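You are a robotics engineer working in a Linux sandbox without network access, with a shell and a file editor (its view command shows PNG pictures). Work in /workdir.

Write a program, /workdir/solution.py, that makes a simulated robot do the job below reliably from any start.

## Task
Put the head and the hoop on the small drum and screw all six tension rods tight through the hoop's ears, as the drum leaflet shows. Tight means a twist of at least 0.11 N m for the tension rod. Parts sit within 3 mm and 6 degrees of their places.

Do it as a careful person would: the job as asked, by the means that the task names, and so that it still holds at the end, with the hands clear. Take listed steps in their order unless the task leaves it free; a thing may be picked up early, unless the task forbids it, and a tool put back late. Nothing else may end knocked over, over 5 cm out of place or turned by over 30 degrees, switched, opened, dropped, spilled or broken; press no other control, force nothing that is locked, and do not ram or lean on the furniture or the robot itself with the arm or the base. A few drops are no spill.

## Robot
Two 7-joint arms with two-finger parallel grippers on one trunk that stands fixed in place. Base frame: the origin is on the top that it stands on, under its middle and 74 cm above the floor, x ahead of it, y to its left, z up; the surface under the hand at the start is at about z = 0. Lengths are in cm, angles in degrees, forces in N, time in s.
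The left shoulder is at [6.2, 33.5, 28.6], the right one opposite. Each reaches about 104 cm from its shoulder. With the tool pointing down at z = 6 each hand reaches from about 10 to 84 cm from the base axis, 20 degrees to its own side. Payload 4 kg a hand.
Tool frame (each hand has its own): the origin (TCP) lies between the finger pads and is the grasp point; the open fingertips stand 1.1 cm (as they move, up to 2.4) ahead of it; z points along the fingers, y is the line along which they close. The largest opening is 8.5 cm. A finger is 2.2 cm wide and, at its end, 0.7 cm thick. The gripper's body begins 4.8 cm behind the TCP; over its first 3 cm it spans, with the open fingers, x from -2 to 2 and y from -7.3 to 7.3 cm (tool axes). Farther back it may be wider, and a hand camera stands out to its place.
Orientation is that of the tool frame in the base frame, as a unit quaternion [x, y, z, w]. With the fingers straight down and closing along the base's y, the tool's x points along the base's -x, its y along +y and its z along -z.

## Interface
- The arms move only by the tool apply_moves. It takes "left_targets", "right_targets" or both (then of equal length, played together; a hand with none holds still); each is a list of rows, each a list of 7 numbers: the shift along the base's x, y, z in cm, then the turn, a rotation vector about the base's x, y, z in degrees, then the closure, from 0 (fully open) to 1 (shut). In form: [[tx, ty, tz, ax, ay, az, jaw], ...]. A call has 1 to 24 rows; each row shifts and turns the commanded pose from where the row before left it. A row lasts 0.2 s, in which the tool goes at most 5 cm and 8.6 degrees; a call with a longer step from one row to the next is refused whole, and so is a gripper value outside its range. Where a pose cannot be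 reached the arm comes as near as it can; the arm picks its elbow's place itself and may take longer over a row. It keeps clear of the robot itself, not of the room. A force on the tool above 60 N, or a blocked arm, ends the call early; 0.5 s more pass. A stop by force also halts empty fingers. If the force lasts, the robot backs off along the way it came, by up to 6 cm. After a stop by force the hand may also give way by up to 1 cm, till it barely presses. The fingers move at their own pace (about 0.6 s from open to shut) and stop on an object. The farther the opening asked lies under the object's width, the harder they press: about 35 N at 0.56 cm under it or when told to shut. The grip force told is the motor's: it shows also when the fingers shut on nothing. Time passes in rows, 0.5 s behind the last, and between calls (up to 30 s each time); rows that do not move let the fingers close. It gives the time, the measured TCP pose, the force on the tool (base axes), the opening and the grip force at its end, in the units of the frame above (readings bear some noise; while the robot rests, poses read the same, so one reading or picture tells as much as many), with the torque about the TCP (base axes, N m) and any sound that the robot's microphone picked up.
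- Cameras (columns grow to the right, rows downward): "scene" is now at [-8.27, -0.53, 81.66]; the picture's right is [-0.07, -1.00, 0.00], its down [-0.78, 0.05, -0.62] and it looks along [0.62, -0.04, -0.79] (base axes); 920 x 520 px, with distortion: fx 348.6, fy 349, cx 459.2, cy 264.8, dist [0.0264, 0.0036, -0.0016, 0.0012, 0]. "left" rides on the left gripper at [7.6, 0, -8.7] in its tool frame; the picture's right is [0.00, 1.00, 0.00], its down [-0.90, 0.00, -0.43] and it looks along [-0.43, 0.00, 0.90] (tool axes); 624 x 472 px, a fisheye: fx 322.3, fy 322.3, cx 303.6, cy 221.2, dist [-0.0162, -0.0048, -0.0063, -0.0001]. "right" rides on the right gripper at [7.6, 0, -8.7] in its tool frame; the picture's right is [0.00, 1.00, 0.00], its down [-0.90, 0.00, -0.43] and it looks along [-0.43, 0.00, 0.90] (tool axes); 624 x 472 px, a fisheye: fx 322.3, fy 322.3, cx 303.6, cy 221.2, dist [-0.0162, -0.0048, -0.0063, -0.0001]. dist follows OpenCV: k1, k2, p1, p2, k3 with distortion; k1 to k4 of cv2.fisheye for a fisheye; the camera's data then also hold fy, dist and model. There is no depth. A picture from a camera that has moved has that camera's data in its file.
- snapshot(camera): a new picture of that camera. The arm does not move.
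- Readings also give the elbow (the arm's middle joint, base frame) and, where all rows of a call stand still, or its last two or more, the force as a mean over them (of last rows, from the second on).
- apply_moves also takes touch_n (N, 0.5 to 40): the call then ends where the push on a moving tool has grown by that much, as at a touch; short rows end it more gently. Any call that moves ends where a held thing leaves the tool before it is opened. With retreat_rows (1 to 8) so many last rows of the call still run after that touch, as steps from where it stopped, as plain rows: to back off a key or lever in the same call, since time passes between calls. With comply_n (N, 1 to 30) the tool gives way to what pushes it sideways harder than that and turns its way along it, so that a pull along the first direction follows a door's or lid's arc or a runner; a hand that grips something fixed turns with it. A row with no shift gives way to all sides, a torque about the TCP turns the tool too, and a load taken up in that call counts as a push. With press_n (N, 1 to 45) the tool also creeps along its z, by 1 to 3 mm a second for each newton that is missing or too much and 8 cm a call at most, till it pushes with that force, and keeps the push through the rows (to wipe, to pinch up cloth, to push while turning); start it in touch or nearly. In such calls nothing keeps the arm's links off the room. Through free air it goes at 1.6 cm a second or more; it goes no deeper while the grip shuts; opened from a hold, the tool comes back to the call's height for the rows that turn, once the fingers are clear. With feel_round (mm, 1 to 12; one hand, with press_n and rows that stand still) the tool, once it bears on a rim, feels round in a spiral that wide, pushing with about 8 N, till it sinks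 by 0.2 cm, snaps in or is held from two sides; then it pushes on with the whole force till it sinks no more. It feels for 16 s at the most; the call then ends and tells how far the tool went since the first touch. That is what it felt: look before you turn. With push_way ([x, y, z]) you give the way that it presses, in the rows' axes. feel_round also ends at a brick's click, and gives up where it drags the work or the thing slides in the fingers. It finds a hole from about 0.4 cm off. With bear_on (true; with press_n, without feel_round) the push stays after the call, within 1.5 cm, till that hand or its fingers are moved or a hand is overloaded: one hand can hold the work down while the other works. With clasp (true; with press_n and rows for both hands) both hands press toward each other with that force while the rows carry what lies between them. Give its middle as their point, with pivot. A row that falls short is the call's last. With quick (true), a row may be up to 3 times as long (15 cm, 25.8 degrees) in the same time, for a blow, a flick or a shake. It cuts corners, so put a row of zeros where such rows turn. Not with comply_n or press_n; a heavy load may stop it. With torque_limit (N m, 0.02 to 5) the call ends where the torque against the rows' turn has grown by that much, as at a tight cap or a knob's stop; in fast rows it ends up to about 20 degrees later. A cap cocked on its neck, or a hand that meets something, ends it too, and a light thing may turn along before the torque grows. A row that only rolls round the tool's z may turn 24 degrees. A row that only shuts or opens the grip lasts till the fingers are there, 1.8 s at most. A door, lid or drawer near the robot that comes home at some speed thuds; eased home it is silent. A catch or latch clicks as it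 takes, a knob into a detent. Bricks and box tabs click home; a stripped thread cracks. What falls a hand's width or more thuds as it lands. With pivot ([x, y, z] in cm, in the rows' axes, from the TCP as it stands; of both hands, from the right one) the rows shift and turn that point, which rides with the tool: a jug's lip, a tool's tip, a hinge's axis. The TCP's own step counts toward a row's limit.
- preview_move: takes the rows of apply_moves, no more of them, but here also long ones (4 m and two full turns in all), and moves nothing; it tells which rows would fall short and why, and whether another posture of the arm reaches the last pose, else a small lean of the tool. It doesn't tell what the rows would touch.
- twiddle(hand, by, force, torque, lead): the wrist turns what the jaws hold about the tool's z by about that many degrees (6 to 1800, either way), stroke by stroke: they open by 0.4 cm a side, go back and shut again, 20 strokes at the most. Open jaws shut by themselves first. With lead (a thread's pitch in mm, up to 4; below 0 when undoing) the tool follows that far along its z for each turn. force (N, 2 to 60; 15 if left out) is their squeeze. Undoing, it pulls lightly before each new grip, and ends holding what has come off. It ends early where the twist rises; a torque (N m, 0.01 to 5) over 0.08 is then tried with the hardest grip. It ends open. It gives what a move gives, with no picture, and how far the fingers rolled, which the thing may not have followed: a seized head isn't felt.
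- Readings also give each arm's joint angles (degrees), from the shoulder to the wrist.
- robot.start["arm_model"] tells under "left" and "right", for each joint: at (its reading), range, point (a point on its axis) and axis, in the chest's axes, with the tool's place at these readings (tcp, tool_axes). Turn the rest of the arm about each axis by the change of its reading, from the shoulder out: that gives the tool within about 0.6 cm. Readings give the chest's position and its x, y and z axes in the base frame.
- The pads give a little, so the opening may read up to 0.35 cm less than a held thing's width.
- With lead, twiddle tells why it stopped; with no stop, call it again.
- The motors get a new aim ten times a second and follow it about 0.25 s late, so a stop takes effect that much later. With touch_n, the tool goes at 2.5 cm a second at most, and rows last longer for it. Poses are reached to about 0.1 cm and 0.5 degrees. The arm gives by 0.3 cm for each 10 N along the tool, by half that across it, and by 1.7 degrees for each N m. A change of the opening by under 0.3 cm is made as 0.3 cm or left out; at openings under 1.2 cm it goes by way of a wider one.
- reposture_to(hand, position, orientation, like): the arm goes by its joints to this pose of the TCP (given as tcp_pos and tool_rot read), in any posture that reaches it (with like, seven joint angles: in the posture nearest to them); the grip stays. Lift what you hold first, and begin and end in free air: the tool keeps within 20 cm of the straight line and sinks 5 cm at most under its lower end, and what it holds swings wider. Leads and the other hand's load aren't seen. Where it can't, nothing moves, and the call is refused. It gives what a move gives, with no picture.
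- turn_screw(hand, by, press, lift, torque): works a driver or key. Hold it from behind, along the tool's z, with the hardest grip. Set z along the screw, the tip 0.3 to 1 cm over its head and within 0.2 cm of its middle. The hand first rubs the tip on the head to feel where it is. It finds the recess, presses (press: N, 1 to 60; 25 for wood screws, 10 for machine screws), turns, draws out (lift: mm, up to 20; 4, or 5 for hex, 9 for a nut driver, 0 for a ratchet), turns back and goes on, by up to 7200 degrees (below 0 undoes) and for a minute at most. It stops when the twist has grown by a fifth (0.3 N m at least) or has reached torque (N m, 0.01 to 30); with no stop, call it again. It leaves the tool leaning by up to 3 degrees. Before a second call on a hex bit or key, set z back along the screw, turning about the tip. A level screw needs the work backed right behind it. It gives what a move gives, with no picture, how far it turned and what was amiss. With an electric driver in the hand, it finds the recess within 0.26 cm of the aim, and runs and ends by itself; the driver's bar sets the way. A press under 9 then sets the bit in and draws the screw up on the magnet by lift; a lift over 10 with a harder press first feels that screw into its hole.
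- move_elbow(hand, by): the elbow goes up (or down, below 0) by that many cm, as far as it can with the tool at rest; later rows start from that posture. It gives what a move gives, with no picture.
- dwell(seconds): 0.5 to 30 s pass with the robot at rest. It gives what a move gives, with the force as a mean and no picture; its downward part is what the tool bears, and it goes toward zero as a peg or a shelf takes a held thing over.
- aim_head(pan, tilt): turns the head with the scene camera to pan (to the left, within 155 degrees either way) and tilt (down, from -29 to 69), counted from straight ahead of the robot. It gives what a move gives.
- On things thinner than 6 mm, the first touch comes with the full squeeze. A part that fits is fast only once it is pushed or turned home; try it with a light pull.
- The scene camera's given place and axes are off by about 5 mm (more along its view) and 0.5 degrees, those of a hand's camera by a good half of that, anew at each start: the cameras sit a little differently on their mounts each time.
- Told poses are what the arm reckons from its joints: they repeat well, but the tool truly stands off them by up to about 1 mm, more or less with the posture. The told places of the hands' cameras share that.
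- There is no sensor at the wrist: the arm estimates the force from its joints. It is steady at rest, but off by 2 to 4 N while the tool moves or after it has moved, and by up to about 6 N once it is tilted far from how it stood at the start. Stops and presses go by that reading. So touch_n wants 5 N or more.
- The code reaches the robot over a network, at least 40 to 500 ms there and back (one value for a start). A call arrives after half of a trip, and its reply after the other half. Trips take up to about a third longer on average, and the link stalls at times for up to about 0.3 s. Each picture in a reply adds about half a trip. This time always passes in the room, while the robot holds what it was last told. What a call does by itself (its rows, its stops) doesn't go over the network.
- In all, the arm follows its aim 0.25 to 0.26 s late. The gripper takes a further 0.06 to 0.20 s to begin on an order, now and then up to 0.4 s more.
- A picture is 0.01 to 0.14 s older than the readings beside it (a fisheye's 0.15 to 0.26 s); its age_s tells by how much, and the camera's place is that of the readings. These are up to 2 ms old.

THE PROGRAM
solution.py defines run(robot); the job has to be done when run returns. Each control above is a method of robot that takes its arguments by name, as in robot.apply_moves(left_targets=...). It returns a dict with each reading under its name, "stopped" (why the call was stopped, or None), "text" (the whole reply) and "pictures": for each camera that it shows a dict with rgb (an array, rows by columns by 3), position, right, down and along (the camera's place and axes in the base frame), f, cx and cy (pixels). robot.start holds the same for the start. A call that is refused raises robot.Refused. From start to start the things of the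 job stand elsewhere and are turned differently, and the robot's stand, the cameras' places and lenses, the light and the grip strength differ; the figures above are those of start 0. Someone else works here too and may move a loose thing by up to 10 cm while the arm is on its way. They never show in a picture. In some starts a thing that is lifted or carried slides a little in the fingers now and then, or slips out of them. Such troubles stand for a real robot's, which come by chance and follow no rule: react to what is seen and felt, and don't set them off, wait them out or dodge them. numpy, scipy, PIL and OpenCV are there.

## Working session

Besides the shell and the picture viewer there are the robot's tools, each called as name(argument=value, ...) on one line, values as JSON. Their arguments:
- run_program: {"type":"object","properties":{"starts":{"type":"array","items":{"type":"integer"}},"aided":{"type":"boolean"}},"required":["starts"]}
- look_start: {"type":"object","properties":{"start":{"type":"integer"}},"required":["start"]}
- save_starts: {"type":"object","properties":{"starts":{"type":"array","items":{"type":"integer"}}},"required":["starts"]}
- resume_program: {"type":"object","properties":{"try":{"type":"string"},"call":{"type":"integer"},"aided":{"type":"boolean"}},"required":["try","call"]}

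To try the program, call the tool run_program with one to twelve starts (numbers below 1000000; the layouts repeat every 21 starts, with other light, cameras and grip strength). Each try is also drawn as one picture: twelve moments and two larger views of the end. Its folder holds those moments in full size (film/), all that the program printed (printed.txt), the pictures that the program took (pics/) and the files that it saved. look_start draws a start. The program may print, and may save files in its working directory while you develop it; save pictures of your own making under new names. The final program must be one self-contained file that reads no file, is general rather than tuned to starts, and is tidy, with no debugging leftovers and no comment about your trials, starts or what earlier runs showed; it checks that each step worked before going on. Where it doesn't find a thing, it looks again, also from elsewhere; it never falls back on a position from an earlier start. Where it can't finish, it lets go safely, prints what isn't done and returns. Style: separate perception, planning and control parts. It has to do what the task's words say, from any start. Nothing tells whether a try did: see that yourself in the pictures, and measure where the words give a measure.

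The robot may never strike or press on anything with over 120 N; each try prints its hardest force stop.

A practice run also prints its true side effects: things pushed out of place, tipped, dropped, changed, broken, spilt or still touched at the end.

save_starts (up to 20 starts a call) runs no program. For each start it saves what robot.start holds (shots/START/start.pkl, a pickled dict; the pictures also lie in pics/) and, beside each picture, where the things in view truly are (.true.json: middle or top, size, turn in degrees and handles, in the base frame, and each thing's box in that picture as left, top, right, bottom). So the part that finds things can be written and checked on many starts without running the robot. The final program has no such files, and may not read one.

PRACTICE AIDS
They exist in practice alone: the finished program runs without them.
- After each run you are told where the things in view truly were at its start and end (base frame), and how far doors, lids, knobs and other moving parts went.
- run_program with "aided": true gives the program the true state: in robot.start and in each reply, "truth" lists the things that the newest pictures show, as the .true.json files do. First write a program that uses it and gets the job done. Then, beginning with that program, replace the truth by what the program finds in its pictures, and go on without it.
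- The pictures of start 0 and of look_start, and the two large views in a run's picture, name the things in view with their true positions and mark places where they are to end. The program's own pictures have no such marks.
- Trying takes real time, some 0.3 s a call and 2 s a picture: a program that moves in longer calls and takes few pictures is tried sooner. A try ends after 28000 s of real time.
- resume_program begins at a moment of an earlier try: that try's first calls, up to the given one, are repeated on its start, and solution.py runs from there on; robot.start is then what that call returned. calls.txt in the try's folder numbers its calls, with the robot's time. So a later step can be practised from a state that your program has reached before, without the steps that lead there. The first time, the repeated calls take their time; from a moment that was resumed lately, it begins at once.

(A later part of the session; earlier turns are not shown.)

```bash
cd /workdir; ls; ls dev dev/old; wc -l src/*; cat dev/build.sh; diff -r src dev/old/src_029
```

```text
dev
pics
runs
shots
solution.py
src
start0
dev:
aided1.py
base.py
build.sh
cam.py
crop.py
ctl.py
ed.py
elbow.py
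h1.py
h2.py
lab.py
leaf.png
mock.py
mont.py
mounts.pkl
old
pairs.py
s1.py
s10.py
s2.py
s3.py
s4.py
s5.py
s6.py
s7.py
s8.py
s9.py
sc0.png
sc1.png
sc2.png
sc3.png
slides.py
t1.py
t2.py
t3.py
t4.py
tw.py
tw2.py
tw3.py
tw4.py
tw5.py
tw6.py
unused.py
v.png
v1.png
v2.png
v_47.png
wrap.py
x_1.py
x_2.py
x_3.py
x_4.py
x_key.py
x_room.py

dev/old:
dims.py
final_021.py
final_029.py
src_021
src_023
src_029
src_032
src_pre23
t1.py
t10.py
t11.py
t12.py
t2.py
t3.py
t4.py
t5.py
t6.py
t7.py
t8.py
t9.py
      0 src/old
     78 src/p0_head.py
    345 src/p1_see.py
    297 src/p2_find.py
    241 src/p3_plan.py
    866 src/p4_control.py
   1827 total
#!/bin/sh
# usage: build.sh [extra files]   (none: the final file)
cd /workdir && cat src/p0_head.py src/p1_see.py src/p2_find.py src/p3_plan.py src/p4_control.py "$@" > solution.py && python3 -c "import ast;ast.parse(open('solution.py').read())" && wc -l solution.py
diff -r src/p3_plan.py dev/old/src_029/p3_plan.py
10d9
< LIGHT_GRIP = 0.55           # an opening for screwing: in a harder grip, a tight rod would drag the drum round
diff -r src/p4_control.py dev/old/src_029/p4_control.py
467c467
<     def pinch(self, pose, opening=0.0):
---
>     def pinch(self, pose):
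472c472
<         self.shut(opening)
---
>         self.shut()
474,475c474,475
<     def shut(self, opening):
<         self.hands.set_opening(self.side, opening)
---
>     def shut(self):
>         self.hands.set_opening(self.side, 0.0)
706c706
<         self.wing = Pose(at_height(tip, LUG_MOUTH_Z + ROD_GRIP), aim.yaw)
---
>         self.wing = Pose(at_height(tip, LUG_MOUTH_Z + ROD_GRIP), aim.yaw, opening=0.0)
716,717c716,717
<         self.pinch(pose, LIGHT_GRIP)
<         self.wing = pose
---
>         self.pinch(pose)
>         self.wing = pose.opened(0.0)
728c728
<         self.shut(LIGHT_GRIP)
---
>         self.shut()
775c775
<                     self.shut(LIGHT_GRIP)
---
>                     self.shut()wc: src/old: Is a directory
```

```bash
cd /workdir; cat dev/mock.py
```

```text
"""Exercises the control flow with a kinematic robot and stubbed perception; injects random troubles."""
import sys,os,pickle,random,glob,io,contextlib,traceback
os.chdir('/tmp'); src=''.join(open('/workdir/src/%s.py'%f).read() for f in ('p0_head','p1_see','p2_find','p3_plan','p4_control'))
open('/tmp/mock_src.py','w').write(src); exec(compile(src,'/tmp/mock_src.py','exec'))
START=pickle.load(open('/workdir/shots/0/start.pkl','rb')); P=0
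def bad(k=1): return random.random()<P*k
def good(p):
    p=copy.copy(p); ok=not bad(); p.match={t:(40,40 if ok else 0) for g in p.shape.proof for t in g}; return p
def follow(view,guess,*a,**k):
    p=good(guess)
    if bad(): p.pose=p.pose+np.random.normal(0,1,6)*[.3,.3,.3,1,2,2]
    return p
def find_ring(view,shape,heights): return None if bad(5) else good(Part(shape,{id(SHELL):(50,-1.5,9.5),id(HEAD):(47,-27,5.2),id(HOOP):(47,random.choice([24,18]),3.1) if len(heights)>1 else (50,-1.5,11.1)}[id(shape)],30))
def find_drum(view): return find_ring(view,HOOP,[1])
def find_held_hoop(view,g): return follow(view,g)
def brass_spots(view,least=0): return [view.project(np.array([50,-1.5,12.2])+9.3*unit(a)) for a in range(30,390,60)] if not bad(10) else []
def find_racked_rods(view,drum): return [] if bad(5) else [good(Part(ROD,(63.8,SIGN[view.side]*20,1.4)))]
def loose_brass(views,drum): return [np.array([random.uniform(38,66),random.uniform(-30,30),2.5]) for _ in range(random.choice([0,0,1,2]))]
def find_stray_rod(views,target,known):
    a=rod_attitudes(); m=a[random.randrange(len(a))].as_matrix(); return None if bad(3) else good(Part(STRAY_ROD,at_height(target,1.8-min(0,6*m[2,2])),rest=m))
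def find_offered_rod(views,g,p): return good(g)
View.without=lambda s,k:s
def calibrate(s,f): return s[0][1],1.0
def grain_of(rgb,clear): return None
class Mock:
    class Refused(Exception): pass
    def __init__(s):
        s.start=START; s.pos={h:np.array(START[h+'_tcp_pos'],float) for h in SIDES}; s.rot={h:Rotation.from_quat(START[h+'_tool_rot']) for h in SIDES}; s.w={h:8.5 for h in SIDES}; s.swing=False; s.turned=0; s.calls=0; s.yaw={h:0 for h in SIDES}
    def read(s,stopped=None):
        s.calls+=1; r=dict(stopped=stopped,text='',time_s=0)
        for h in SIDES: r.update({h+'_tcp_pos':s.pos[h].round(2).tolist(),h+'_tool_rot':s.rot[h].as_quat().tolist(),h+'_gripper_width':s.w[h],h+'_force':[0,0,0],h+'_ft_torque':[0,0,min(.7,max(0,s.turned-2160)*.3)*(s.w[h]<2)]})
        return r
    def move_elbow(s,hand,by): return s.read()
    def dwell(s,seconds): return s.read()
    def snapshot(s,camera):
        ax=CAMERA_AXES@s.rot[camera].as_matrix().T; d=dict(START['pictures'][camera]); d.update(right=ax[0],down=ax[1],along=ax[2],rgb=d['rgb'][:40,:40]); return dict(pictures={camera:d})
    def reposture_to(s,hand,position,orientation,like):
        if bad(3): raise s.Refused('no')
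        s.pos[hand]=np.array(position); s.rot[hand]=Rotation.from_quat(orientation); s.yaw[hand]=SIGN[hand]*180+wrap((s.rot[hand]*DOWN.inv()).as_euler('ZYX',degrees=True)[0]-180); return s.read()
    def apply_moves(s,**k):
        hs=[h for h in SIDES if h+'_targets' in k]; n=len(k[hs[0]+'_targets']); assert 1<=n<=24 and all(len(k[h+'_targets'])==n for h in hs)
        import json; json.dumps(k)
        for i in range(n):
            for h in hs:
                r=np.array(k[h+'_targets'][i]); assert np.linalg.norm(r[:3])<=5 and 0<=r[6]<=1,r
                a=np.linalg.norm(r[3:6]); assert a<=8.6 or (a<=24 and not r[:5].any()),r
                s.pos[h]=s.pos[h]+r[:3]; s.rot[h]=Rotation.from_rotvec(r[3:6],degrees=True)*s.rot[h]; s.yaw[h]+=wrap((s.rot[h]*DOWN.inv()).as_euler('ZYX',degrees=True)[0]-s.yaw[h])
                assert -25<SIGN[h]*s.yaw[h]<310,(h,s.yaw[h]); assert s.pos[h][2]>0.5,s.pos[h]
                w=8.5*(1-r[6]); neardrum=gap(s.pos[h],(50,-1.5))<12
                if w<0.1 and s.w[h]>1: s.w[h]=0 if bad() else 0.35 if s.pos[h][2]<5 or 11.5<s.pos[h][2]<13 else 0.8
                elif w>0.1: s.w[h]=w
                if not neardrum: s.turned=0
                elif s.w[h]==0.8 and s.pos[h][2]<15.5:
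                    s.turned-=r[5]; s.swing=s.turned>2162
                    if 'torque_limit' in k and s.turned>2161: return s.read('the torque grew by the amount asked')
                if 'touch_n' in k and s.w[h]==0.8 and neardrum and s.pos[h][2]<14.0: s.pos[h][2]=14; return s.read("the force on the tool changed by as much as was asked; on the row's line")
            if bad(0.01): return s.read('blocked')
            if 'touch_n' in k and bad(0.1): return s.read('the force on the tool changed by as much as was asked')
            if 'torque_limit' in k and bad(0.1): return s.read('the torque grew by the amount asked')
        return s.read()
from collections import Counter
C=Counter()
for seed in range(int(sys.argv[1])):
    random.seed(seed); np.random.seed(seed); P=0 if seed==0 else random.choice([.01,.03,.1]); m=Mock(); out=io.StringIO()
    try:
        with contextlib.redirect_stdout(out): run(m)
    except Exception: print(seed,out.getvalue()[-600:]); traceback.print_exc(); break
    if seed==0: print('calls',m.calls,out.getvalue())
    C.update(l[:110] for l in out.getvalue().split('\n') if l)
    if any(w<1 for w in m.w.values()): C['ENDED SHUT']+=1
for k,v in C.most_common(int(sys.argv[2]) if len(sys.argv)>2 else 12): print(v,k)
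```

```bash
cd /workdir; cp -r src dev/old/src_035; cat src/p0_head.py; cat src/p3_plan.py
```

```text
"""Assembles a small drum: head, hoop and six tension rods screwed tight.

Lengths are in cm and angles in degrees, in the robot's base frame. The file has
three parts: perception (edge models of the parts, fitted to the pictures of the
hand cameras), planning (where the hands go) and control (the moves and the job).
"""
import copy
from dataclasses import dataclass, replace
from functools import partial

import cv2
import numpy as np
from scipy.optimize import least_squares
from scipy.spatial.transform import Rotation

SIDES = ("left", "right")
SIGN = {"left": 1.0, "right": -1.0}
OTHER = {"left": "right", "right": "left"}
UP = np.array([0.0, 0.0, 1.0])
OPEN = 8.5

# A hand's camera in its tool frame: the place, and the picture's right, down and along.
CAMERA_PLACE = np.array([7.6, 0.0, -8.7])
CAMERA_AXES = np.array([[0.0, 1.0, 0.0], [-0.9026, 0.0, -0.4305], [-0.4305, 0.0, 0.9026]])
MOUNT_SCATTER = np.array([0.25, 0.25, 0.4, 0.4, 0.4, 0.4])

# Sizes of the parts and the heights at which they rest.
FELT_Z = 1.0
TRAY = np.array([[-14.5, -39.0], [18.5, 39.0]])     # its corners, from the shell
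RIM_Z = 9.5                 # top of the shell
LUG_RADIUS = 9.3            # circle of the lugs and of the hoop's ears
LUG_TOP_Z = 7.2
LUG_MOUTH_Z = 6.9           # where a rod's tip meets the thread
HEAD_RADIUS = 8.26
HEAD_HEIGHT = 1.4
HEAD_STAND_Z = 5.2          # top of the head on its stand
HEAD_SEATED_Z = 9.7
HOOP_WALL_RADIUS = 8.0
HOOP_HEIGHT = 2.1
HOOP_SEATED_Z = 11.1
EAR_Z = 9.3                 # top of an ear of the seated hoop
ROD_LENGTH = 6.5
ROD_WAIST = 4.0             # from its tip to the middle of its stem
WING_MIDDLE = 5.9           # to the middle of its wing
SHANK_GRIP = 1.2            # and to where its shank can be pinched
RACK_TOP_Z = 4.4
ROD_RACKED_Z = 1.4          # tip of a rod that stands in its rack
ROD_SEATED_Z = 6.3
THREAD_TURN = 6 * 360.0     # from the lug's mouth to the seat
TIGHT_TWIST = 0.11          # N m
TWIST_WANDER = 0.2          # by so much the wrist's reading of a twist may be off


def unit(angle):
    """The level unit vector at this angle from the x axis."""
    return np.array([np.cos(np.radians(angle)), np.sin(np.radians(angle)), 0.0])


def bearing(vector):
    return float(np.degrees(np.arctan2(vector[1], vector[0])))


def wrap(angle, period=360.0):
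    return (angle + period / 2) % period - period / 2


def at_height(point, z):
    return np.array([point[0], point[1], z], float)


def gap(a, b):
    """The level distance between two points."""
    return float(np.hypot(a[0] - b[0], a[1] - b[1]))


def fingertip(opening):
    """How far the fingertips stand ahead of the TCP at this opening."""
    return 2.4 - 0.018 * opening ** 2


# ---------------------------------------------------------------- planning

DOWN = Rotation.from_quat([0, 1, 0, 0])
SHOULDER = {side: np.array([6.2, SIGN[side] * 33.5, 0.0]) for side in SIDES}
REACH = 65.0                # level, from a shoulder to a raised hand that points down
CLEAR_Z = 21.6              # a hand at this height carries a rod over all that is on the tray
ROD_OPENING = 3.8
LIGHT_GRIP = 0.55           # an opening for screwing: in a harder grip, a tight rod would drag the drum round
ROD_GRIP = 7.1              # from the TCP down to the tip of a held rod
HOOP_GRIP = 1.65            # from the hoop's top down to the fingertips
STROKE_END = {"left": 70.0, "right": -290.0}
# Balls that fill out a hand's body and camera, in the tool frame: x, y, z and radius.
HAND_BALLS = np.array([[0, 2.3, -6.5, 2.4], [0, -2.3, -6.5, 2.4], [0, 0, -11.0, 4.2], [*CAMERA_PLACE, 2.2]])


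@dataclass(frozen=True)
class Pose:
    """An aim for a hand. With no lean or roll the fingers point down; the camera is at yaw + 180.

    The yaw is not wrapped: it stays within 0 to 290 for the left wrist and -290 to 0 for the right.
    """
    place: np.ndarray
    yaw: float
    lean: float = 0.0
    roll: float = 0.0
    opening: float = OPEN

    @property
    def angles(self):
        return np.array([self.yaw, self.lean, self.roll])

    @property
    def attitude(self):
        return Rotation.from_euler("ZYX", self.angles, degrees=True) * DOWN

    def at(self, z):
        return replace(self, place=at_height(self.place, z))

    def shifted(self, shift):
        return replace(self, place=self.place + shift)

    def backed(self, distance):
        return self.shifted(self.attitude.apply(-distance * UP))

    def opened(self, opening):
        return replace(self, opening=opening)

    def moved_to(self, place, attitude):
        yaw, lean, roll = (attitude * DOWN.inv()).as_euler("ZYX", degrees=True)
        return Pose(np.array(place, float), self.yaw + wrap(yaw - self.yaw), lean, roll, self.opening)

    def upright(self):
        return replace(self, lean=0.0, roll=0.0)

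    def swung(self, pivot, turn):
        return self.moved_to(pivot + turn.apply(self.place - pivot), turn * self.attitude)

    def rows_to(self, goal, step, turn):
        """How many rows it takes to get to the goal, if none is to be longer than a step or a turn."""
        yaw, lean, roll = np.abs(goal.angles - self.angles)
        rows = max(np.linalg.norm(goal.place - self.place) / step, np.hypot(yaw + roll, lean) / turn)
        return int(np.ceil(rows - 1e-6))

    def toward(self, goal, share):
        angles = self.angles + share * (goal.angles - self.angles)
        return Pose(self.place + share * (goal.place - self.place), *angles, goal.opening)


def path(aims, legs, step, turn):
    """Each hand's poses, row by row. A leg gives the next goal of one hand or of both."""
    poses = {side: [aims[side]] for leg in legs for side in leg}
    for leg in legs:
        ends = {side: (way[-1], leg.get(side, way[-1])) for side, way in poses.items()}
        count = max(1, *(a.rows_to(b, step, turn) for a, b in ends.values()))
        for side, (start, goal) in ends.items():
            poses[side] += [start.toward(goal, k / count) for k in range(1, count + 1)]
    return {side: way[1:] for side, way in poses.items()}


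def nearest_on(way, place):
    """The pose on this path that is nearest to a place."""
    poses = [start.toward(end, share) for start, end in zip(way, way[1:]) for share in np.linspace(0, 1, 21)]
    return min(poses, key=lambda pose: np.linalg.norm(pose.place - place))


def over_the_top(aims, goals):
    """Legs that go straight up, across above all that is on the tray, and straight down."""
    up = {side: aims[side].at(CLEAR_Z) for side in goals if aims[side].place[2] < CLEAR_Z - 1.5}
    across = {side: goal.at(max(goal.place[2], CLEAR_Z)) for side, goal in goals.items()}
    down = {side: goal for side, goal in goals.items() if goal.place[2] < CLEAR_Z}
    return [leg for leg in (up, across, down) if leg]


def posture_for(side, pose):
    """Joint angles of the elbow-up posture in which the wrist has room to turn and takes up all of a lean."""
    azimuth = -SIGN[side] * bearing(pose.place - SHOULDER[side])
    return [azimuth, 28.0, 0.0, 78.0, -2 * pose.lean, 75.0, 180.0 - azimuth - SIGN[side] * pose.yaw]


def survey_poses(side):
    """High places from which a hand's camera covers its half of the work top."""
    return [Pose(np.array([x, SIGN[side] * y, 33.0]), SIGN[side] * 180) for x, y in ((52, 20), (58, 34), (45, 16))]


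def park_pose(side, drum):
    return Pose(at_height(drum.place, 29.0) + [3, SIGN[side] * 24, 0], SIGN[side] * 180)


def making_way(side, drum, busy):
    """The park pose, or one farther out if the other hand is busy in poses on this side of the drum."""
    pose = park_pose(side, drum)
    room = min(SIGN[side] * (pose.place[1] - other.place[1]) for other in busy)
    return pose.shifted([0, SIGN[side] * max(0.0, 20.0 - room), 0])


def look_pose(target, yaw, height, ahead=11.0, opening=OPEN):
    """The camera stands this high over the target and sees it `ahead` degrees off the vertical."""
    camera = target + height * (UP - unit(yaw) * np.tan(np.radians(ahead)))
    return Pose(camera + CAMERA_PLACE[0] * unit(yaw) + CAMERA_PLACE[2] * UP, yaw, opening=opening)


def stereo_poses(side, target, drum):
    """Two poses from which a hand's camera sees the target past the drum."""
    outward = bearing(target - drum.place)
    poses = [look_pose(target + 2.5 * unit(outward) + 5.5 * unit(outward + turn), SIGN[side] * 180, 23.0)
             for turn in (90, -90)]
    excess = max(0.0, *(gap(pose.place, SHOULDER[side]) - REACH for pose in poses))
    return [pose.shifted(excess * unit(bearing(SHOULDER[side] - target))) for pose in poses]


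def carrying(pose, now, goal):
    """The pose that takes a held part from where it is now to the goal."""
    turn = Rotation.from_matrix(goal.axes() @ now.axes().T)
    return pose.moved_to(goal.place + turn.apply(pose.place - now.place), turn * pose.attitude)


def cross_axis(part):
    """The direction of the lug or ear that lies nearest to the left."""
    return 90.0 + wrap(part.yaw - 90.0, 60.0)


def cradle(top, axis, slack):
    """Both hands, leaning, with the sides of their fingers at the ring of a head that has its top here."""
    opening, poses = 5.0, {}
    reach = np.sqrt(HEAD_RADIUS ** 2 - (opening / 2) ** 2) + slack
    under = float(np.clip(top[2] - HEAD_HEIGHT - FELT_Z - 0.25, -0.25, 1.2))
    for side in SIDES:
        pose = Pose(np.zeros(3), axis - 90 + SIGN[side] * 90, lean=20.0, opening=opening)
        touch = top - HEAD_HEIGHT * UP + SIGN[side] * reach * unit(axis)
        poses[side] = pose.shifted(touch - pose.attitude.apply([1.1, 0, 2.05 - under]))
    return poses


def hoop_pinch(side, hoop, shell):
    """Fingers astride the hoop's wall, midway between two ears, with the camera toward the drum."""
    axis = cross_axis(hoop)
    outward = axis + (90 if hoop.place[0] > shell.place[0] - 5.5 else -90)
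    wall = hoop.to_base(HOOP_WALL_RADIUS * unit(outward - hoop.yaw))
    return Pose(wall + (fingertip(0) - HOOP_GRIP) * UP, axis - 90 + SIGN[side] * 90, opening=3.0)


def rod_pinch(side, rod, opening=3.0, yaw=180.0):
    """Fingers on the flat faces of a rod's wing, in that one of the two ways which is nearer to this yaw."""
    near, axes = Pose(np.zeros(3), SIGN[side] * yaw, opening=opening), rod.axes()
    if axes[:, 0] @ unit(near.yaw) < 0:
        axes = axes * [-1, -1, 1]
    return near.moved_to(rod.to_base(ROD_GRIP * UP), Rotation.from_matrix(axes) * DOWN)


def easing(pose, rod):
    """A rod that leans in a hole is jammed there. This pose has brought it halfway upright and begun to draw it."""
    return pose.swung(rod.to_base(2.6 * UP), Rotation.from_rotvec(np.cross(rod.axes()[:, 2], UP) / 2)).backed(0.5)


def cross_pinches(side, rod, along, opening):
    """Fingertips on either side of a lying rod, with the camera over its tip; upright first, then leaning."""
    heading = wrap(bearing(rod.axes()[:, 2]) - SIGN[side] * 145)
    yaw = float(np.clip(heading, -150, 150))
    poses = [Pose(np.zeros(3), SIGN[side] * 145 + yaw, lean, roll, opening + abs(heading - yaw) / 25)
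             for roll in (0, 12, -12) for lean in (0, 12, 24)]
    return [pose.shifted(rod.to_base(along * UP)).backed(fingertip(0)) for pose in poses]


def free_felt(side, drum):
    """A place between the drum and the racks with room for a hand all round."""
    return at_height(drum.place, FELT_Z) + [5, SIGN[side] * 17, 0]


def room_for(pose, drum, racked):
    """How far a hand in this pose keeps from the drum, the racked rods, the tray and what stands before the tray."""
    centres = pose.place + pose.attitude.apply(HAND_BALLS[:, :3])
    rooms = [centres[:, 0] - (drum.place[0] + TRAY[0, 0] - 4.0), centres[:, 2] - RACK_TOP_Z]
    for part, radius, foot in [(drum, LUG_RADIUS, ROD_SEATED_Z)] + [(rod, 0.0, ROD_RACKED_Z) for rod in racked]:
        beside = np.linalg.norm((centres - part.place)[:, :2], axis=1) - (radius + 1.4)
        rooms.append(np.hypot(np.maximum(beside, 0), np.maximum(centres[:, 2] - (foot + ROD_LENGTH), 0)))
    return float((np.min(rooms, axis=0) - HAND_BALLS[:, 3]).min())


def handover(giver, pinch, rod, drum):
    """Over the drum, one hand offers the wing of a rod that it has by the shank. Gives its pose and the rod."""
    shank, to_tool = rod.to_base(SHANK_GRIP * UP), pinch.attitude.inv()
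    grip, axis = to_tool.apply([shank - pinch.place, rod.axes()[:, 2]]) * [1, 0, 1]
    squaring = Rotation.align_vectors([axis], [to_tool.apply(rod.axes()[:, 2])])[0]
    meeting = at_height(drum.place, 17.0) + [0, SIGN[giver] * 2, 0]
    offer = Pose(meeting, SIGN[giver] * 270, lean=bearing([-axis[2], axis[0]]) / 2, opening=0.0)
    return offer.shifted(-offer.attitude.apply(grip)), rod.carried(shank, offer.attitude * squaring * to_tool, meeting)


def offer_looks(side, rod):
    """Two poses in line with an offered rod, from which the taking hand's camera sees it."""
    pose = rod_pinch(side, rod, ROD_OPENING, 200.0).backed(5.0)
    return [pose.swung(pose.place, Rotation.from_rotvec(-SIGN[side] * 60 * rod.axes()[:, 2], degrees=True)), pose]


def nearer_side(place):
    return min(SIDES, key=lambda side: gap(place, SHOULDER[side]))


def next_lug(side, shell, filled):
    """As an angle in the shell's frame. A hand leaves the near lugs, which both hands reach, for the last."""
    first = cross_axis(shell) - shell.yaw - 90 + SIGN[side] * 90
    angles = (round(first + SIGN[side] * turn) % 360 for turn in (0, -60, 60, 120, 180, 240))
    return next(angle for angle in angles if angle not in filled)


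def on_lug_circle(part, angle, z):
    return at_height(part.to_base(LUG_RADIUS * unit(angle) - 2.0 * UP), z)


def insertion_yaw(side, shell):
    """The camera is outside of the drum, and the wings will end side by side as in the leaflet."""
    return float(np.clip(cross_axis(shell) - 90 + SIGN[side] * 270, -288, 288))


def lug_look_pose(side, shell, angle):
    """A hand with a rod stands so that its camera sees the lug's mouth beside the ear."""
    yaw = insertion_yaw(side, shell)
    aside = unit(yaw + 90) * (1 if unit(yaw + 90) @ unit(shell.yaw + angle) > -0.3 else -1)
    return Pose(on_lug_circle(shell, angle, CLEAR_Z) - 4.5 * unit(yaw) + 6 * aside, yaw, opening=0.0)
```

```bash
cd /workdir; sed -n 1,450p src/p4_control.py
```

```text
# ---------------------------------------------------------------- control: the arms

class Mishap(Exception):
    """A step has gone wrong and has to be tried anew."""


def expect(condition, trouble):
    if not condition:
        raise Mishap(trouble)


class Hands:
    """Takes the hands from pose to pose and reads their senses."""

    def __init__(self, robot):
        self.robot, self.reading = robot, robot.start
        self.mounts = {side: np.zeros(6) for side in SIDES}
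        self.aim, self.sent = {}, {}
        for side in SIDES:
            self._aim_where_it_is(side, Pose(np.zeros(3), 0.0))

    def place(self, side):
        return np.array(self.reading[side + "_tcp_pos"], float)

    def width(self, side):
        return self.reading[side + "_gripper_width"]

    def twist(self, side):
        return self.reading[side + "_ft_torque"][2]

    def _aim_where_it_is(self, side, near):
        self.sent[side] = self.place(side), Rotation.from_quat(self.reading[side + "_tool_rot"])
        self.aim[side] = near.moved_to(*self.sent[side])

    def _rows(self, side, poses, roll_only):
        """Rows for these poses and the pose that they add up to; each row makes up for the last one's rounding."""
        (place, attitude), rows = self.sent[side], []
        for pose in poses:
            shift = np.round(pose.place - place, 2)
            spin = np.round((pose.attitude * attitude.inv()).as_rotvec(degrees=True), 2)
            if roll_only:
                shift[:] = spin[:2] = 0
            rows.append([*shift.tolist(), *spin.tolist(), 1 - pose.opening / OPEN])
            place, attitude = place + shift, Rotation.from_rotvec(spin, degrees=True) * attitude
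        return rows, (place, attitude)

    def move(self, *legs, step=4.0, turn=8.0, **options):
        """Goes through the legs. Gives the reason why the move was stopped, or None."""
        poses = path(self.aim, legs, step, turn)
        for first in range(0, len(next(iter(poses.values()))), 24):
            batch = {side: way[first:first + 24] for side, way in poses.items()}
            plans = {side: self._rows(side, way, roll_only=turn > 8.6) for side, way in batch.items()}
            self.reading = self.robot.apply_moves(**{side + "_targets": plans[side][0] for side in plans}, **options)
            stopped = self.reading["stopped"]
            for side, way in batch.items():
                if not stopped:
                    self.aim[side], self.sent[side] = way[-1], plans[side][1]
                elif "on the row's line" in stopped:
                    self.aim[side] = nearest_on([self.aim[side], *way], self.place(side))
                    self.sent[side] = self.aim[side].place, self.aim[side].attitude
                else:
                    self._aim_where_it_is(side, way[len(way) // 2])
            if stopped:
                return stopped
        return None

    def go(self, *legs, **pace):
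        stopped = self.move(*legs, **pace)
        expect(not stopped, stopped)
        short = [side for side in legs[-1] if np.linalg.norm(self.aim[side].place - self.place(side)) > 1.0]
        for side in short:
            self._aim_where_it_is(side, self.aim[side])
        expect(not short, "a hand fell short of its aim")

    def travel(self, goals):
        self.go(*over_the_top(self.aim, goals))

    def feel(self, *legs, step=0.5, force=6.0):
        """Goes through the legs, but stops at a touch. Tells whether there was one."""
        stopped = self.move(*legs, step=step, touch_n=force)
        expect(not stopped or "as was asked" in stopped, stopped)
        return bool(stopped)

    def seek_hole(self, side):
        """Presses the held thing down lightly and feels round until it sinks."""
        self.reading = self.robot.apply_moves(**{side + "_targets": [[0, 0, 0, 0, 0, 0, 1]]}, press_n=8, feel_round=3)
        self._aim_where_it_is(side, self.aim[side])

    def set_opening(self, side, opening):
        self.go({side: self.aim[side].opened(opening)})

    def take_posture(self, side, pose):
        """Goes to a pose by the joints, to end with the elbow up. Tells whether the arm could."""
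        try:
            self.reading = self.robot.reposture_to(hand=side, position=pose.place.tolist(),
                                                   orientation=pose.attitude.as_quat().tolist(),
                                                   like=posture_for(side, pose))
        except self.robot.Refused:
            return False
        self._aim_where_it_is(side, pose)
        return True

    def trim(self, side):
        """A hand in free air shows where the arm is truly aiming; the next rows make up for half of the miss."""
        place, attitude = self.sent[side]
        miss = (Rotation.from_quat(self.reading[side + "_tool_rot"]) * attitude.inv()).as_rotvec()
        self.sent[side] = (place + self.place(side)) / 2, Rotation.from_rotvec(miss / 2) * attitude

    def look(self, side, loaded=False):
        """A picture taken at rest."""
        self.reading = self.robot.dwell(seconds=0.5)
        if not loaded:
            self.trim(side)
        picture = self.robot.snapshot(camera=side)["pictures"][side]
        return View(picture, side, self.place(side), self.mounts[side], self.width(side))


# ---------------------------------------------------------------- control: looking around

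class Bench:
    """Where the parts of the drum were last seen, and the moves by which things are found."""

    def __init__(self, hands):
        self.hands = hands
        self.shell = self.head = self.hoop = None
        self.filled = set()     # the lugs that have a rod in them
        self.racked = []        # the rods that stood in their racks at the last search for a fallen one

    def with_grip(self, side, pose):
        """A hand that is shut stays shut."""
        return pose if self.hands.aim[side].opening else pose.opened(0.0)

    def park(self, *sides):
        self.hands.travel({side: self.with_grip(side, park_pose(side, self.shell)) for side in sides})

    def approach(self, side, pose):
        """Takes one hand to a pose, after the other one has made way."""
        other = OTHER[side]
        aside = making_way(other, self.shell, [self.hands.aim[side], pose])
        if gap(self.hands.aim[other].place, aside.place) > 2.0:
            self.hands.travel({other: self.with_grip(other, aside)})
        self.hands.travel({side: pose})

    def overviews(self, first):
        """Pictures of the work top, from one place after the other."""
        sides = sorted(SIDES, key=lambda side: side != first)
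        places = {side: ([park_pose(side, self.shell)] if self.shell else []) + survey_poses(side) for side in sides}
        for poses in zip(*places.values()):
            self.hands.travel({side: self.with_grip(side, pose) for side, pose in zip(sides, poses)})
            yield from map(self.hands.look, sides)

    def find(self, name, finder, side):
        for view in self.overviews(side):
            found = finder(view)
            if found:
                return found
        raise Mishap(f"no {name} is to be seen")

    def fitted_rods(self):
        return [Part(ROD, on_lug_circle(self.hoop, angle, ROD_SEATED_Z), cross_axis(self.shell))
                for angle in self.filled]

    def drum(self):
        """The head and the rods on the drum, which hide parts of the hoop and the shell."""
        return [self.head, *self.fitted_rods()]

    def look_down(self, side):
        self.approach(side, self.with_grip(side, look_pose(self.shell.place, SIGN[side] * 120, 22.0)))
        return self.hands.look(side)

    def note_drum(self, hoop):
        """The head and the shell have moved along with the hoop."""
        turn = Rotation.from_euler("z", wrap(hoop.yaw - self.hoop.yaw, 60.0), degrees=True)
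        pivot, goal = at_height(self.hoop.place, 0), at_height(hoop.place, 0)
        self.shell, self.head, self.hoop = (part.carried(pivot, turn, goal)
                                            for part in (self.shell, self.head, self.hoop))

    def find_drum(self, side):
        """Finds the drum with its hoop anew, and gives a view of it from above."""
        self.note_drum(self.find("drum", find_drum, side))
        view = self.look_down(side)
        hoop = follow(view, self.hoop, 0.8, 0.6, 5.0, 3.0, self.drum())
        expect(hoop.is_seen(), "the drum is not where it was seen")
        self.note_drum(hoop)
        expect(abs(hoop.place[2] - HOOP_SEATED_Z) < 0.4 and hoop.lean < 2.5, "the hoop has left its seat")
        return view

    def rod_in_lug(self, view, angle):
        """The rod that this view shows in that lug, if any."""
        tip = on_lug_circle(self.hoop, angle, (LUG_MOUTH_Z + ROD_SEATED_Z) / 2)
        if any(gap(view.on_level(spot, tip[2] + 5.6), tip) < 1.5 for spot in brass_spots(view)):
            return upright_rod(view, tip, 0.4, [self.hoop, self.head])
        return None

    def stray_near(self, place):
        """The rod, neither racked nor screwed in, that two close looks show near this place, if any."""
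        side, views = nearer_side(place), []
        for pose in stereo_poses(side, place, self.shell):
            self.approach(side, pose)
            views.append(self.hands.look(side))
        return find_stray_rod(views, place, self.racked + self.fitted_rods())

    def find_stray(self, side):
        """Looks all over the drum and the tray for a fallen rod. Gives it, if there is one to be seen."""
        views = [self.look_down(side), *self.overviews(side)]
        self.racked = surely_racked(views, self.shell)
        places = loose_brass([view.without(self.racked + self.fitted_rods()) for view in views], self.shell)
        return next(filter(None, map(self.stray_near, places[:8])), None)


# ---------------------------------------------------------------- control: the steps of the job

class Step:
    """A piece of the job that can be tried again after a mishap."""

    def __init__(self, bench):
        self.bench, self.hands = bench, bench.hands

    def rise(self):
        low = {side: aim.at(CLEAR_Z) for side, aim in self.hands.aim.items() if aim.place[2] < CLEAR_Z}
        if low:
            self.hands.go(low, step=2.0)

    def recover(self):
        """Brings the hands into a state from which the step can begin anew."""
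        self.rise()

    def give_up(self):
        """Leaves nothing in the hands."""


class TakePosture(Step):
    name = "bringing the arms into their working posture"

    def run(self):
        waiting = list(SIDES)
        for side, k in [(side, k) for k in (0, 1, 0, 2) for side in SIDES]:
            if side in waiting and self.hands.take_posture(side, survey_poses(side)[k]):
                waiting.remove(side)
        expect(not waiting, "an arm cannot get there")


class MeasureShell(Step):
    """Both cameras see the shell from three sides, which fixes its place and their own."""
    name = "finding the shell"

    def run(self):
        hands, bench = self.hands, self.bench
        for mount in hands.mounts.values():
            mount[:] = 0
        bench.shell = bench.find("shell", partial(find_ring, shape=SHELL, heights=[RIM_Z]), "left").at(RIM_Z)
        shells, fingers = [], []
        for side in SIDES:
            for yaw, height in ((270, 20.0), (170, 28.0), (70, 22.0)):
                bench.approach(side, look_pose(bench.shell.place, SIGN[side] * yaw, height))
                view = hands.look(side)
                shells.append((view, follow(view, bench.shell, 1.4, 1.2, 3.0, 0.5)))
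                expect(shells[-1][1].is_seen(), "the shell is not where it was seen")
                fingers.append((view, find_fingers(view)))
        bench.shell, misfit = calibrate(shells, [(view, fit) for view, fit in fingers if fit.is_seen(0.35)])
        expect(misfit < 3.0, "the pictures of the shell disagree")


class PutHeadOn(Step):
    """The head is too wide for one gripper, so both hands cradle it by its ring."""
    name = "putting the head on"
    LOOSE, NEAR, FIRM = 1.5, 0.3, -0.3
    CARRY_Z = 14.4

    def __init__(self, bench):
        super().__init__(bench)
        self.axis = None        # the direction from the right hand to the left
        self.top = None         # where the hands are to have the head's top
        self.home = None        # where they can let go of it

    def run(self):
        self.pick_up()
        self.set_on_shell()
        self.check()

    def cradle_at(self, top, slack):
        self.top = top
        return cradle(top, self.axis, slack)

    def measure(self, guess, trouble):
        """The head's top as both hands see it, and the left hand's view."""
        views = [self.hands.look(side, loaded=True) for side in SIDES]
        fits = [follow(view, Part(HEAD, guess), 1.0, 0.8, lean=4.0) for view in views]
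        expect(all(fit.is_seen() for fit in fits) and gap(*(fit.place for fit in fits)) < 0.6, trouble)
        return np.mean([fit.place for fit in fits], axis=0), views[0]

    def pick_up(self):
        hands = self.hands
        heights = [HEAD_STAND_Z, HEAD_SEATED_Z, FELT_Z + HEAD_HEIGHT]
        top = self.bench.find("head", partial(find_ring, shape=HEAD, heights=heights), "right").place
        self.axis = cross_axis(self.bench.shell)
        above = cradle(at_height(top, CLEAR_Z + 4.0), self.axis, self.LOOSE)
        self.bench.park(*SIDES)
        hands.take_posture("right", above["right"])     # keeps the outer elbow in, away from what stands in the room
        hands.travel(cradle(top + 7 * UP, self.axis, self.LOOSE))
        top, _ = self.measure(top, "the head is not where it was seen")
        expect(not hands.feel(self.cradle_at(top, self.LOOSE), force=10), "something is in the way beside the head")
        self.home = top
        hands.go(self.cradle_at(top, self.NEAR), step=0.6)
        hands.go(self.cradle_at(top, self.FIRM), step=0.15)
        hands.go(self.cradle_at(top + UP, self.FIRM), step=0.3)
        hands.go(self.cradle_at(at_height(top, self.CARRY_Z), self.FIRM), step=1.0)
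        self.measure(self.top, "the head has not come up with the hands")

    def set_on_shell(self):
        hands, bench = self.hands, self.bench
        beside = at_height(bench.shell.place - 8 * unit(self.axis), self.CARRY_Z)
        hands.go(self.cradle_at(beside, self.FIRM), step=1.2)
        top, view = self.measure(beside, "the head has left the hands")
        shell = follow(view, bench.shell, 1.0, turn=3.0, scene=[Part(HEAD, top)])
        expect(shell.is_seen(), "the shell is not where it was seen")
        if gap(shell.place, bench.shell.place) > 0.3:
            bench.shell = shell
        over = at_height(bench.shell.place, self.CARRY_Z)
        hands.go(self.cradle_at(over, self.FIRM), step=1.2)
        top, _ = self.measure(over, "the head has left the hands")
        seat = at_height(over, HEAD_SEATED_Z) + over - top
        hands.go(self.cradle_at(seat + 1.9 * UP, self.FIRM), step=0.8)
        self.home = seat
        hands.go(self.cradle_at(seat, self.FIRM), step=0.2)
        self.release()

    def release(self):
        apart = (self.LOOSE - self.FIRM) * unit(self.axis)
        self.hands.go({side: aim.shifted(SIGN[side] * apart) for side, aim in self.hands.aim.items()}, step=0.4)
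        self.home = None
        self.rise()

    def check(self):
        bench = self.bench
        bench.park("right")
        self.hands.take_posture("right", park_pose("right", bench.shell))
        view = bench.look_down("left")
        head = follow(view, Part(HEAD, at_height(bench.shell.place, HEAD_SEATED_Z)), 1.0, 1.0, lean=5.0)
        expect(head.is_seen(), "the head is not on the shell")
        shell = follow(view, bench.shell, 0.5, turn=2.0, scene=[head.at(HEAD_SEATED_Z)])
        if shell.is_seen() and gap(shell.place, bench.shell.place) > 0.15:
            bench.shell = shell
        expect(abs(head.place[2] - HEAD_SEATED_Z) < 0.3 and head.lean < 2.0
               and gap(head.place, bench.shell.place) < 0.3, "the head does not sit well")
        bench.head = head.at(HEAD_SEATED_Z)

    def recover(self):
        if self.home is not None:
            if gap(self.top, self.home) > 1.0:
                for place in (self.top, self.home):
                    self.hands.go(self.cradle_at(at_height(place, self.CARRY_Z), self.FIRM), step=1.2)
            self.hands.feel(self.cradle_at(self.home, self.FIRM), force=10)
            self.release()
        self.rise()


class PutHoopOn(Step):
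    """One hand pinches the hoop's wall."""
    name = "putting the hoop on"
    CARRY_Z = 16.6

    def __init__(self, bench):
        super().__init__(bench)
        self.side = "left"
        self.home = None        # where the hand can let go of the hoop
        self.held = None        # the hoop as it was last seen, and the hand's aim at that time

    def run(self):
        self.pick_up()
        self.set_on_head()
        self.check()

    def pick_up(self):
        hands, shell = self.hands, self.bench.shell
        heights = [FELT_Z + HOOP_HEIGHT, HOOP_SEATED_Z]
        hoop = self.bench.find("hoop", partial(find_ring, shape=HOOP, heights=heights), "left")
        side = self.side = "left" if hoop.place[1] > shell.place[1] - 5 else "right"
        self.bench.approach(side, look_pose(hoop.place, SIGN[side] * 90, 22.0))
        hoop = follow(hands.look(side), hoop, 1.0, 0.6, 4.0, 2.0)
        expect(hoop.is_seen(), "the hoop is not where it was seen")
        hands.travel({side: hoop_pinch(side, hoop, shell).shifted(4 * UP)})
        hoop = follow(hands.look(side), hoop, 0.4, 0.2, 2.0, 1.0)
        expect(hoop.is_seen(0.4), "the hoop is not where it was seen")
        pinch = hoop_pinch(side, hoop, shell)
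        if gap(hoop.place, shell.place) < 2 * HEAD_RADIUS:
            pinch = pinch.shifted(0.55 * UP)
        expect(not hands.feel({side: pinch.shifted(3 * UP)}, {side: pinch}, force=10), "the fingers met something")
        self.home = pinch.opened(0.0)
        self.held = hoop, self.home
        hands.go({side: self.home})
        expect(0.15 < hands.width(side) < 0.7, "the fingers have missed the hoop")
        if hoop.place[2] < LUG_TOP_Z and gap(hoop.place, shell.place) < 21.5:
            away = unit(bearing(hoop.place - shell.place)) * (21.5 - gap(hoop.place, shell.place))
            self.home = self.home.shifted(away)
            hands.go({side: self.home.shifted(0.3 * UP)}, step=0.8)
        hands.go({side: self.home.shifted((self.CARRY_Z - hoop.place[2]) * UP)}, step=1.5)

    def measure(self):
        """Sees how the hoop hangs in the fingers now. Gives the view."""
        view, aim, (hoop, then) = self.hands.look(self.side), self.hands.aim[self.side], self.held
        hoop = find_held_hoop(view, hoop.carried(then.place, aim.attitude * then.attitude.inv(), aim.place))
        expect(hoop.is_seen(0.4) and self.hands.width(self.side) > 0.15, "the hoop has slipped")
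        self.held = hoop, aim
        return view

    def level_at(self, place):
        """The aim that holds the hoop level at this place, with its ears in line with the lugs."""
        hoop, aim = self.held
        aim = carrying(aim, hoop, Part(HOOP, place, hoop.yaw + wrap(self.bench.shell.yaw - hoop.yaw, 60.0)))
        expect(np.hypot(aim.lean, aim.roll) < 22, "the hoop droops too much")
        return {self.side: aim}

    def set_on_head(self):
        hands, bench = self.hands, self.bench
        self.measure()
        hands.go(self.level_at(at_height(self.held[0].place, self.CARRY_Z)), step=1.5, turn=4.0)
        for height, step in ((self.CARRY_Z, 2.0), (HOOP_SEATED_Z + 1.5, 1.0)):
            hands.go(self.level_at(at_height(bench.head.place, height)), step=step, turn=4.0)
            view = self.measure()
            head = follow(view, bench.head, 0.6, scene=[self.held[0]])
            expect(head.is_seen(), "the head is not where it was seen")
            bench.head = head
        hands.go(self.level_at(at_height(bench.head.place, HOOP_SEATED_Z + 1.2)), step=0.5, turn=2.0)
        seated = self.level_at(at_height(bench.head.place, HOOP_SEATED_Z))[self.side]
        self.home = seated.at(max(seated.place[2], HEAD_SEATED_Z + fingertip(0) + 0.12))
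        hands.feel({self.side: self.home}, step=0.25)
        self.release()

    def release(self):
        self.hands.set_opening(self.side, 3.0)
        self.home = None
        self.rise()

    def check(self):
        bench = self.bench
        view = bench.look_down(self.side)
        hoop = follow(view, Part(HOOP, at_height(bench.head.place, HOOP_SEATED_Z), bench.shell.yaw), 0.8, 1.0, 4.0, 4.0)
        expect(hoop.is_seen(), "the hoop is not on the drum")
        head = follow(view, bench.head, 0.6, scene=[hoop])
        expect(abs(hoop.place[2] - HOOP_SEATED_Z) < 0.3 and hoop.lean < 2.0 and gap(hoop.place, head.place) < 0.3
               and abs(hoop.yaw - bench.shell.yaw) < 1.5, "the hoop does not sit well")
        bench.hoop, bench.head = hoop.at(HOOP_SEATED_Z), head

    def recover(self):
        if self.home is not None:
            self.hands.go({self.side: self.home.at(self.hands.aim[self.side].place[2])}, step=2.0)
            self.hands.feel({self.side: self.home})
```

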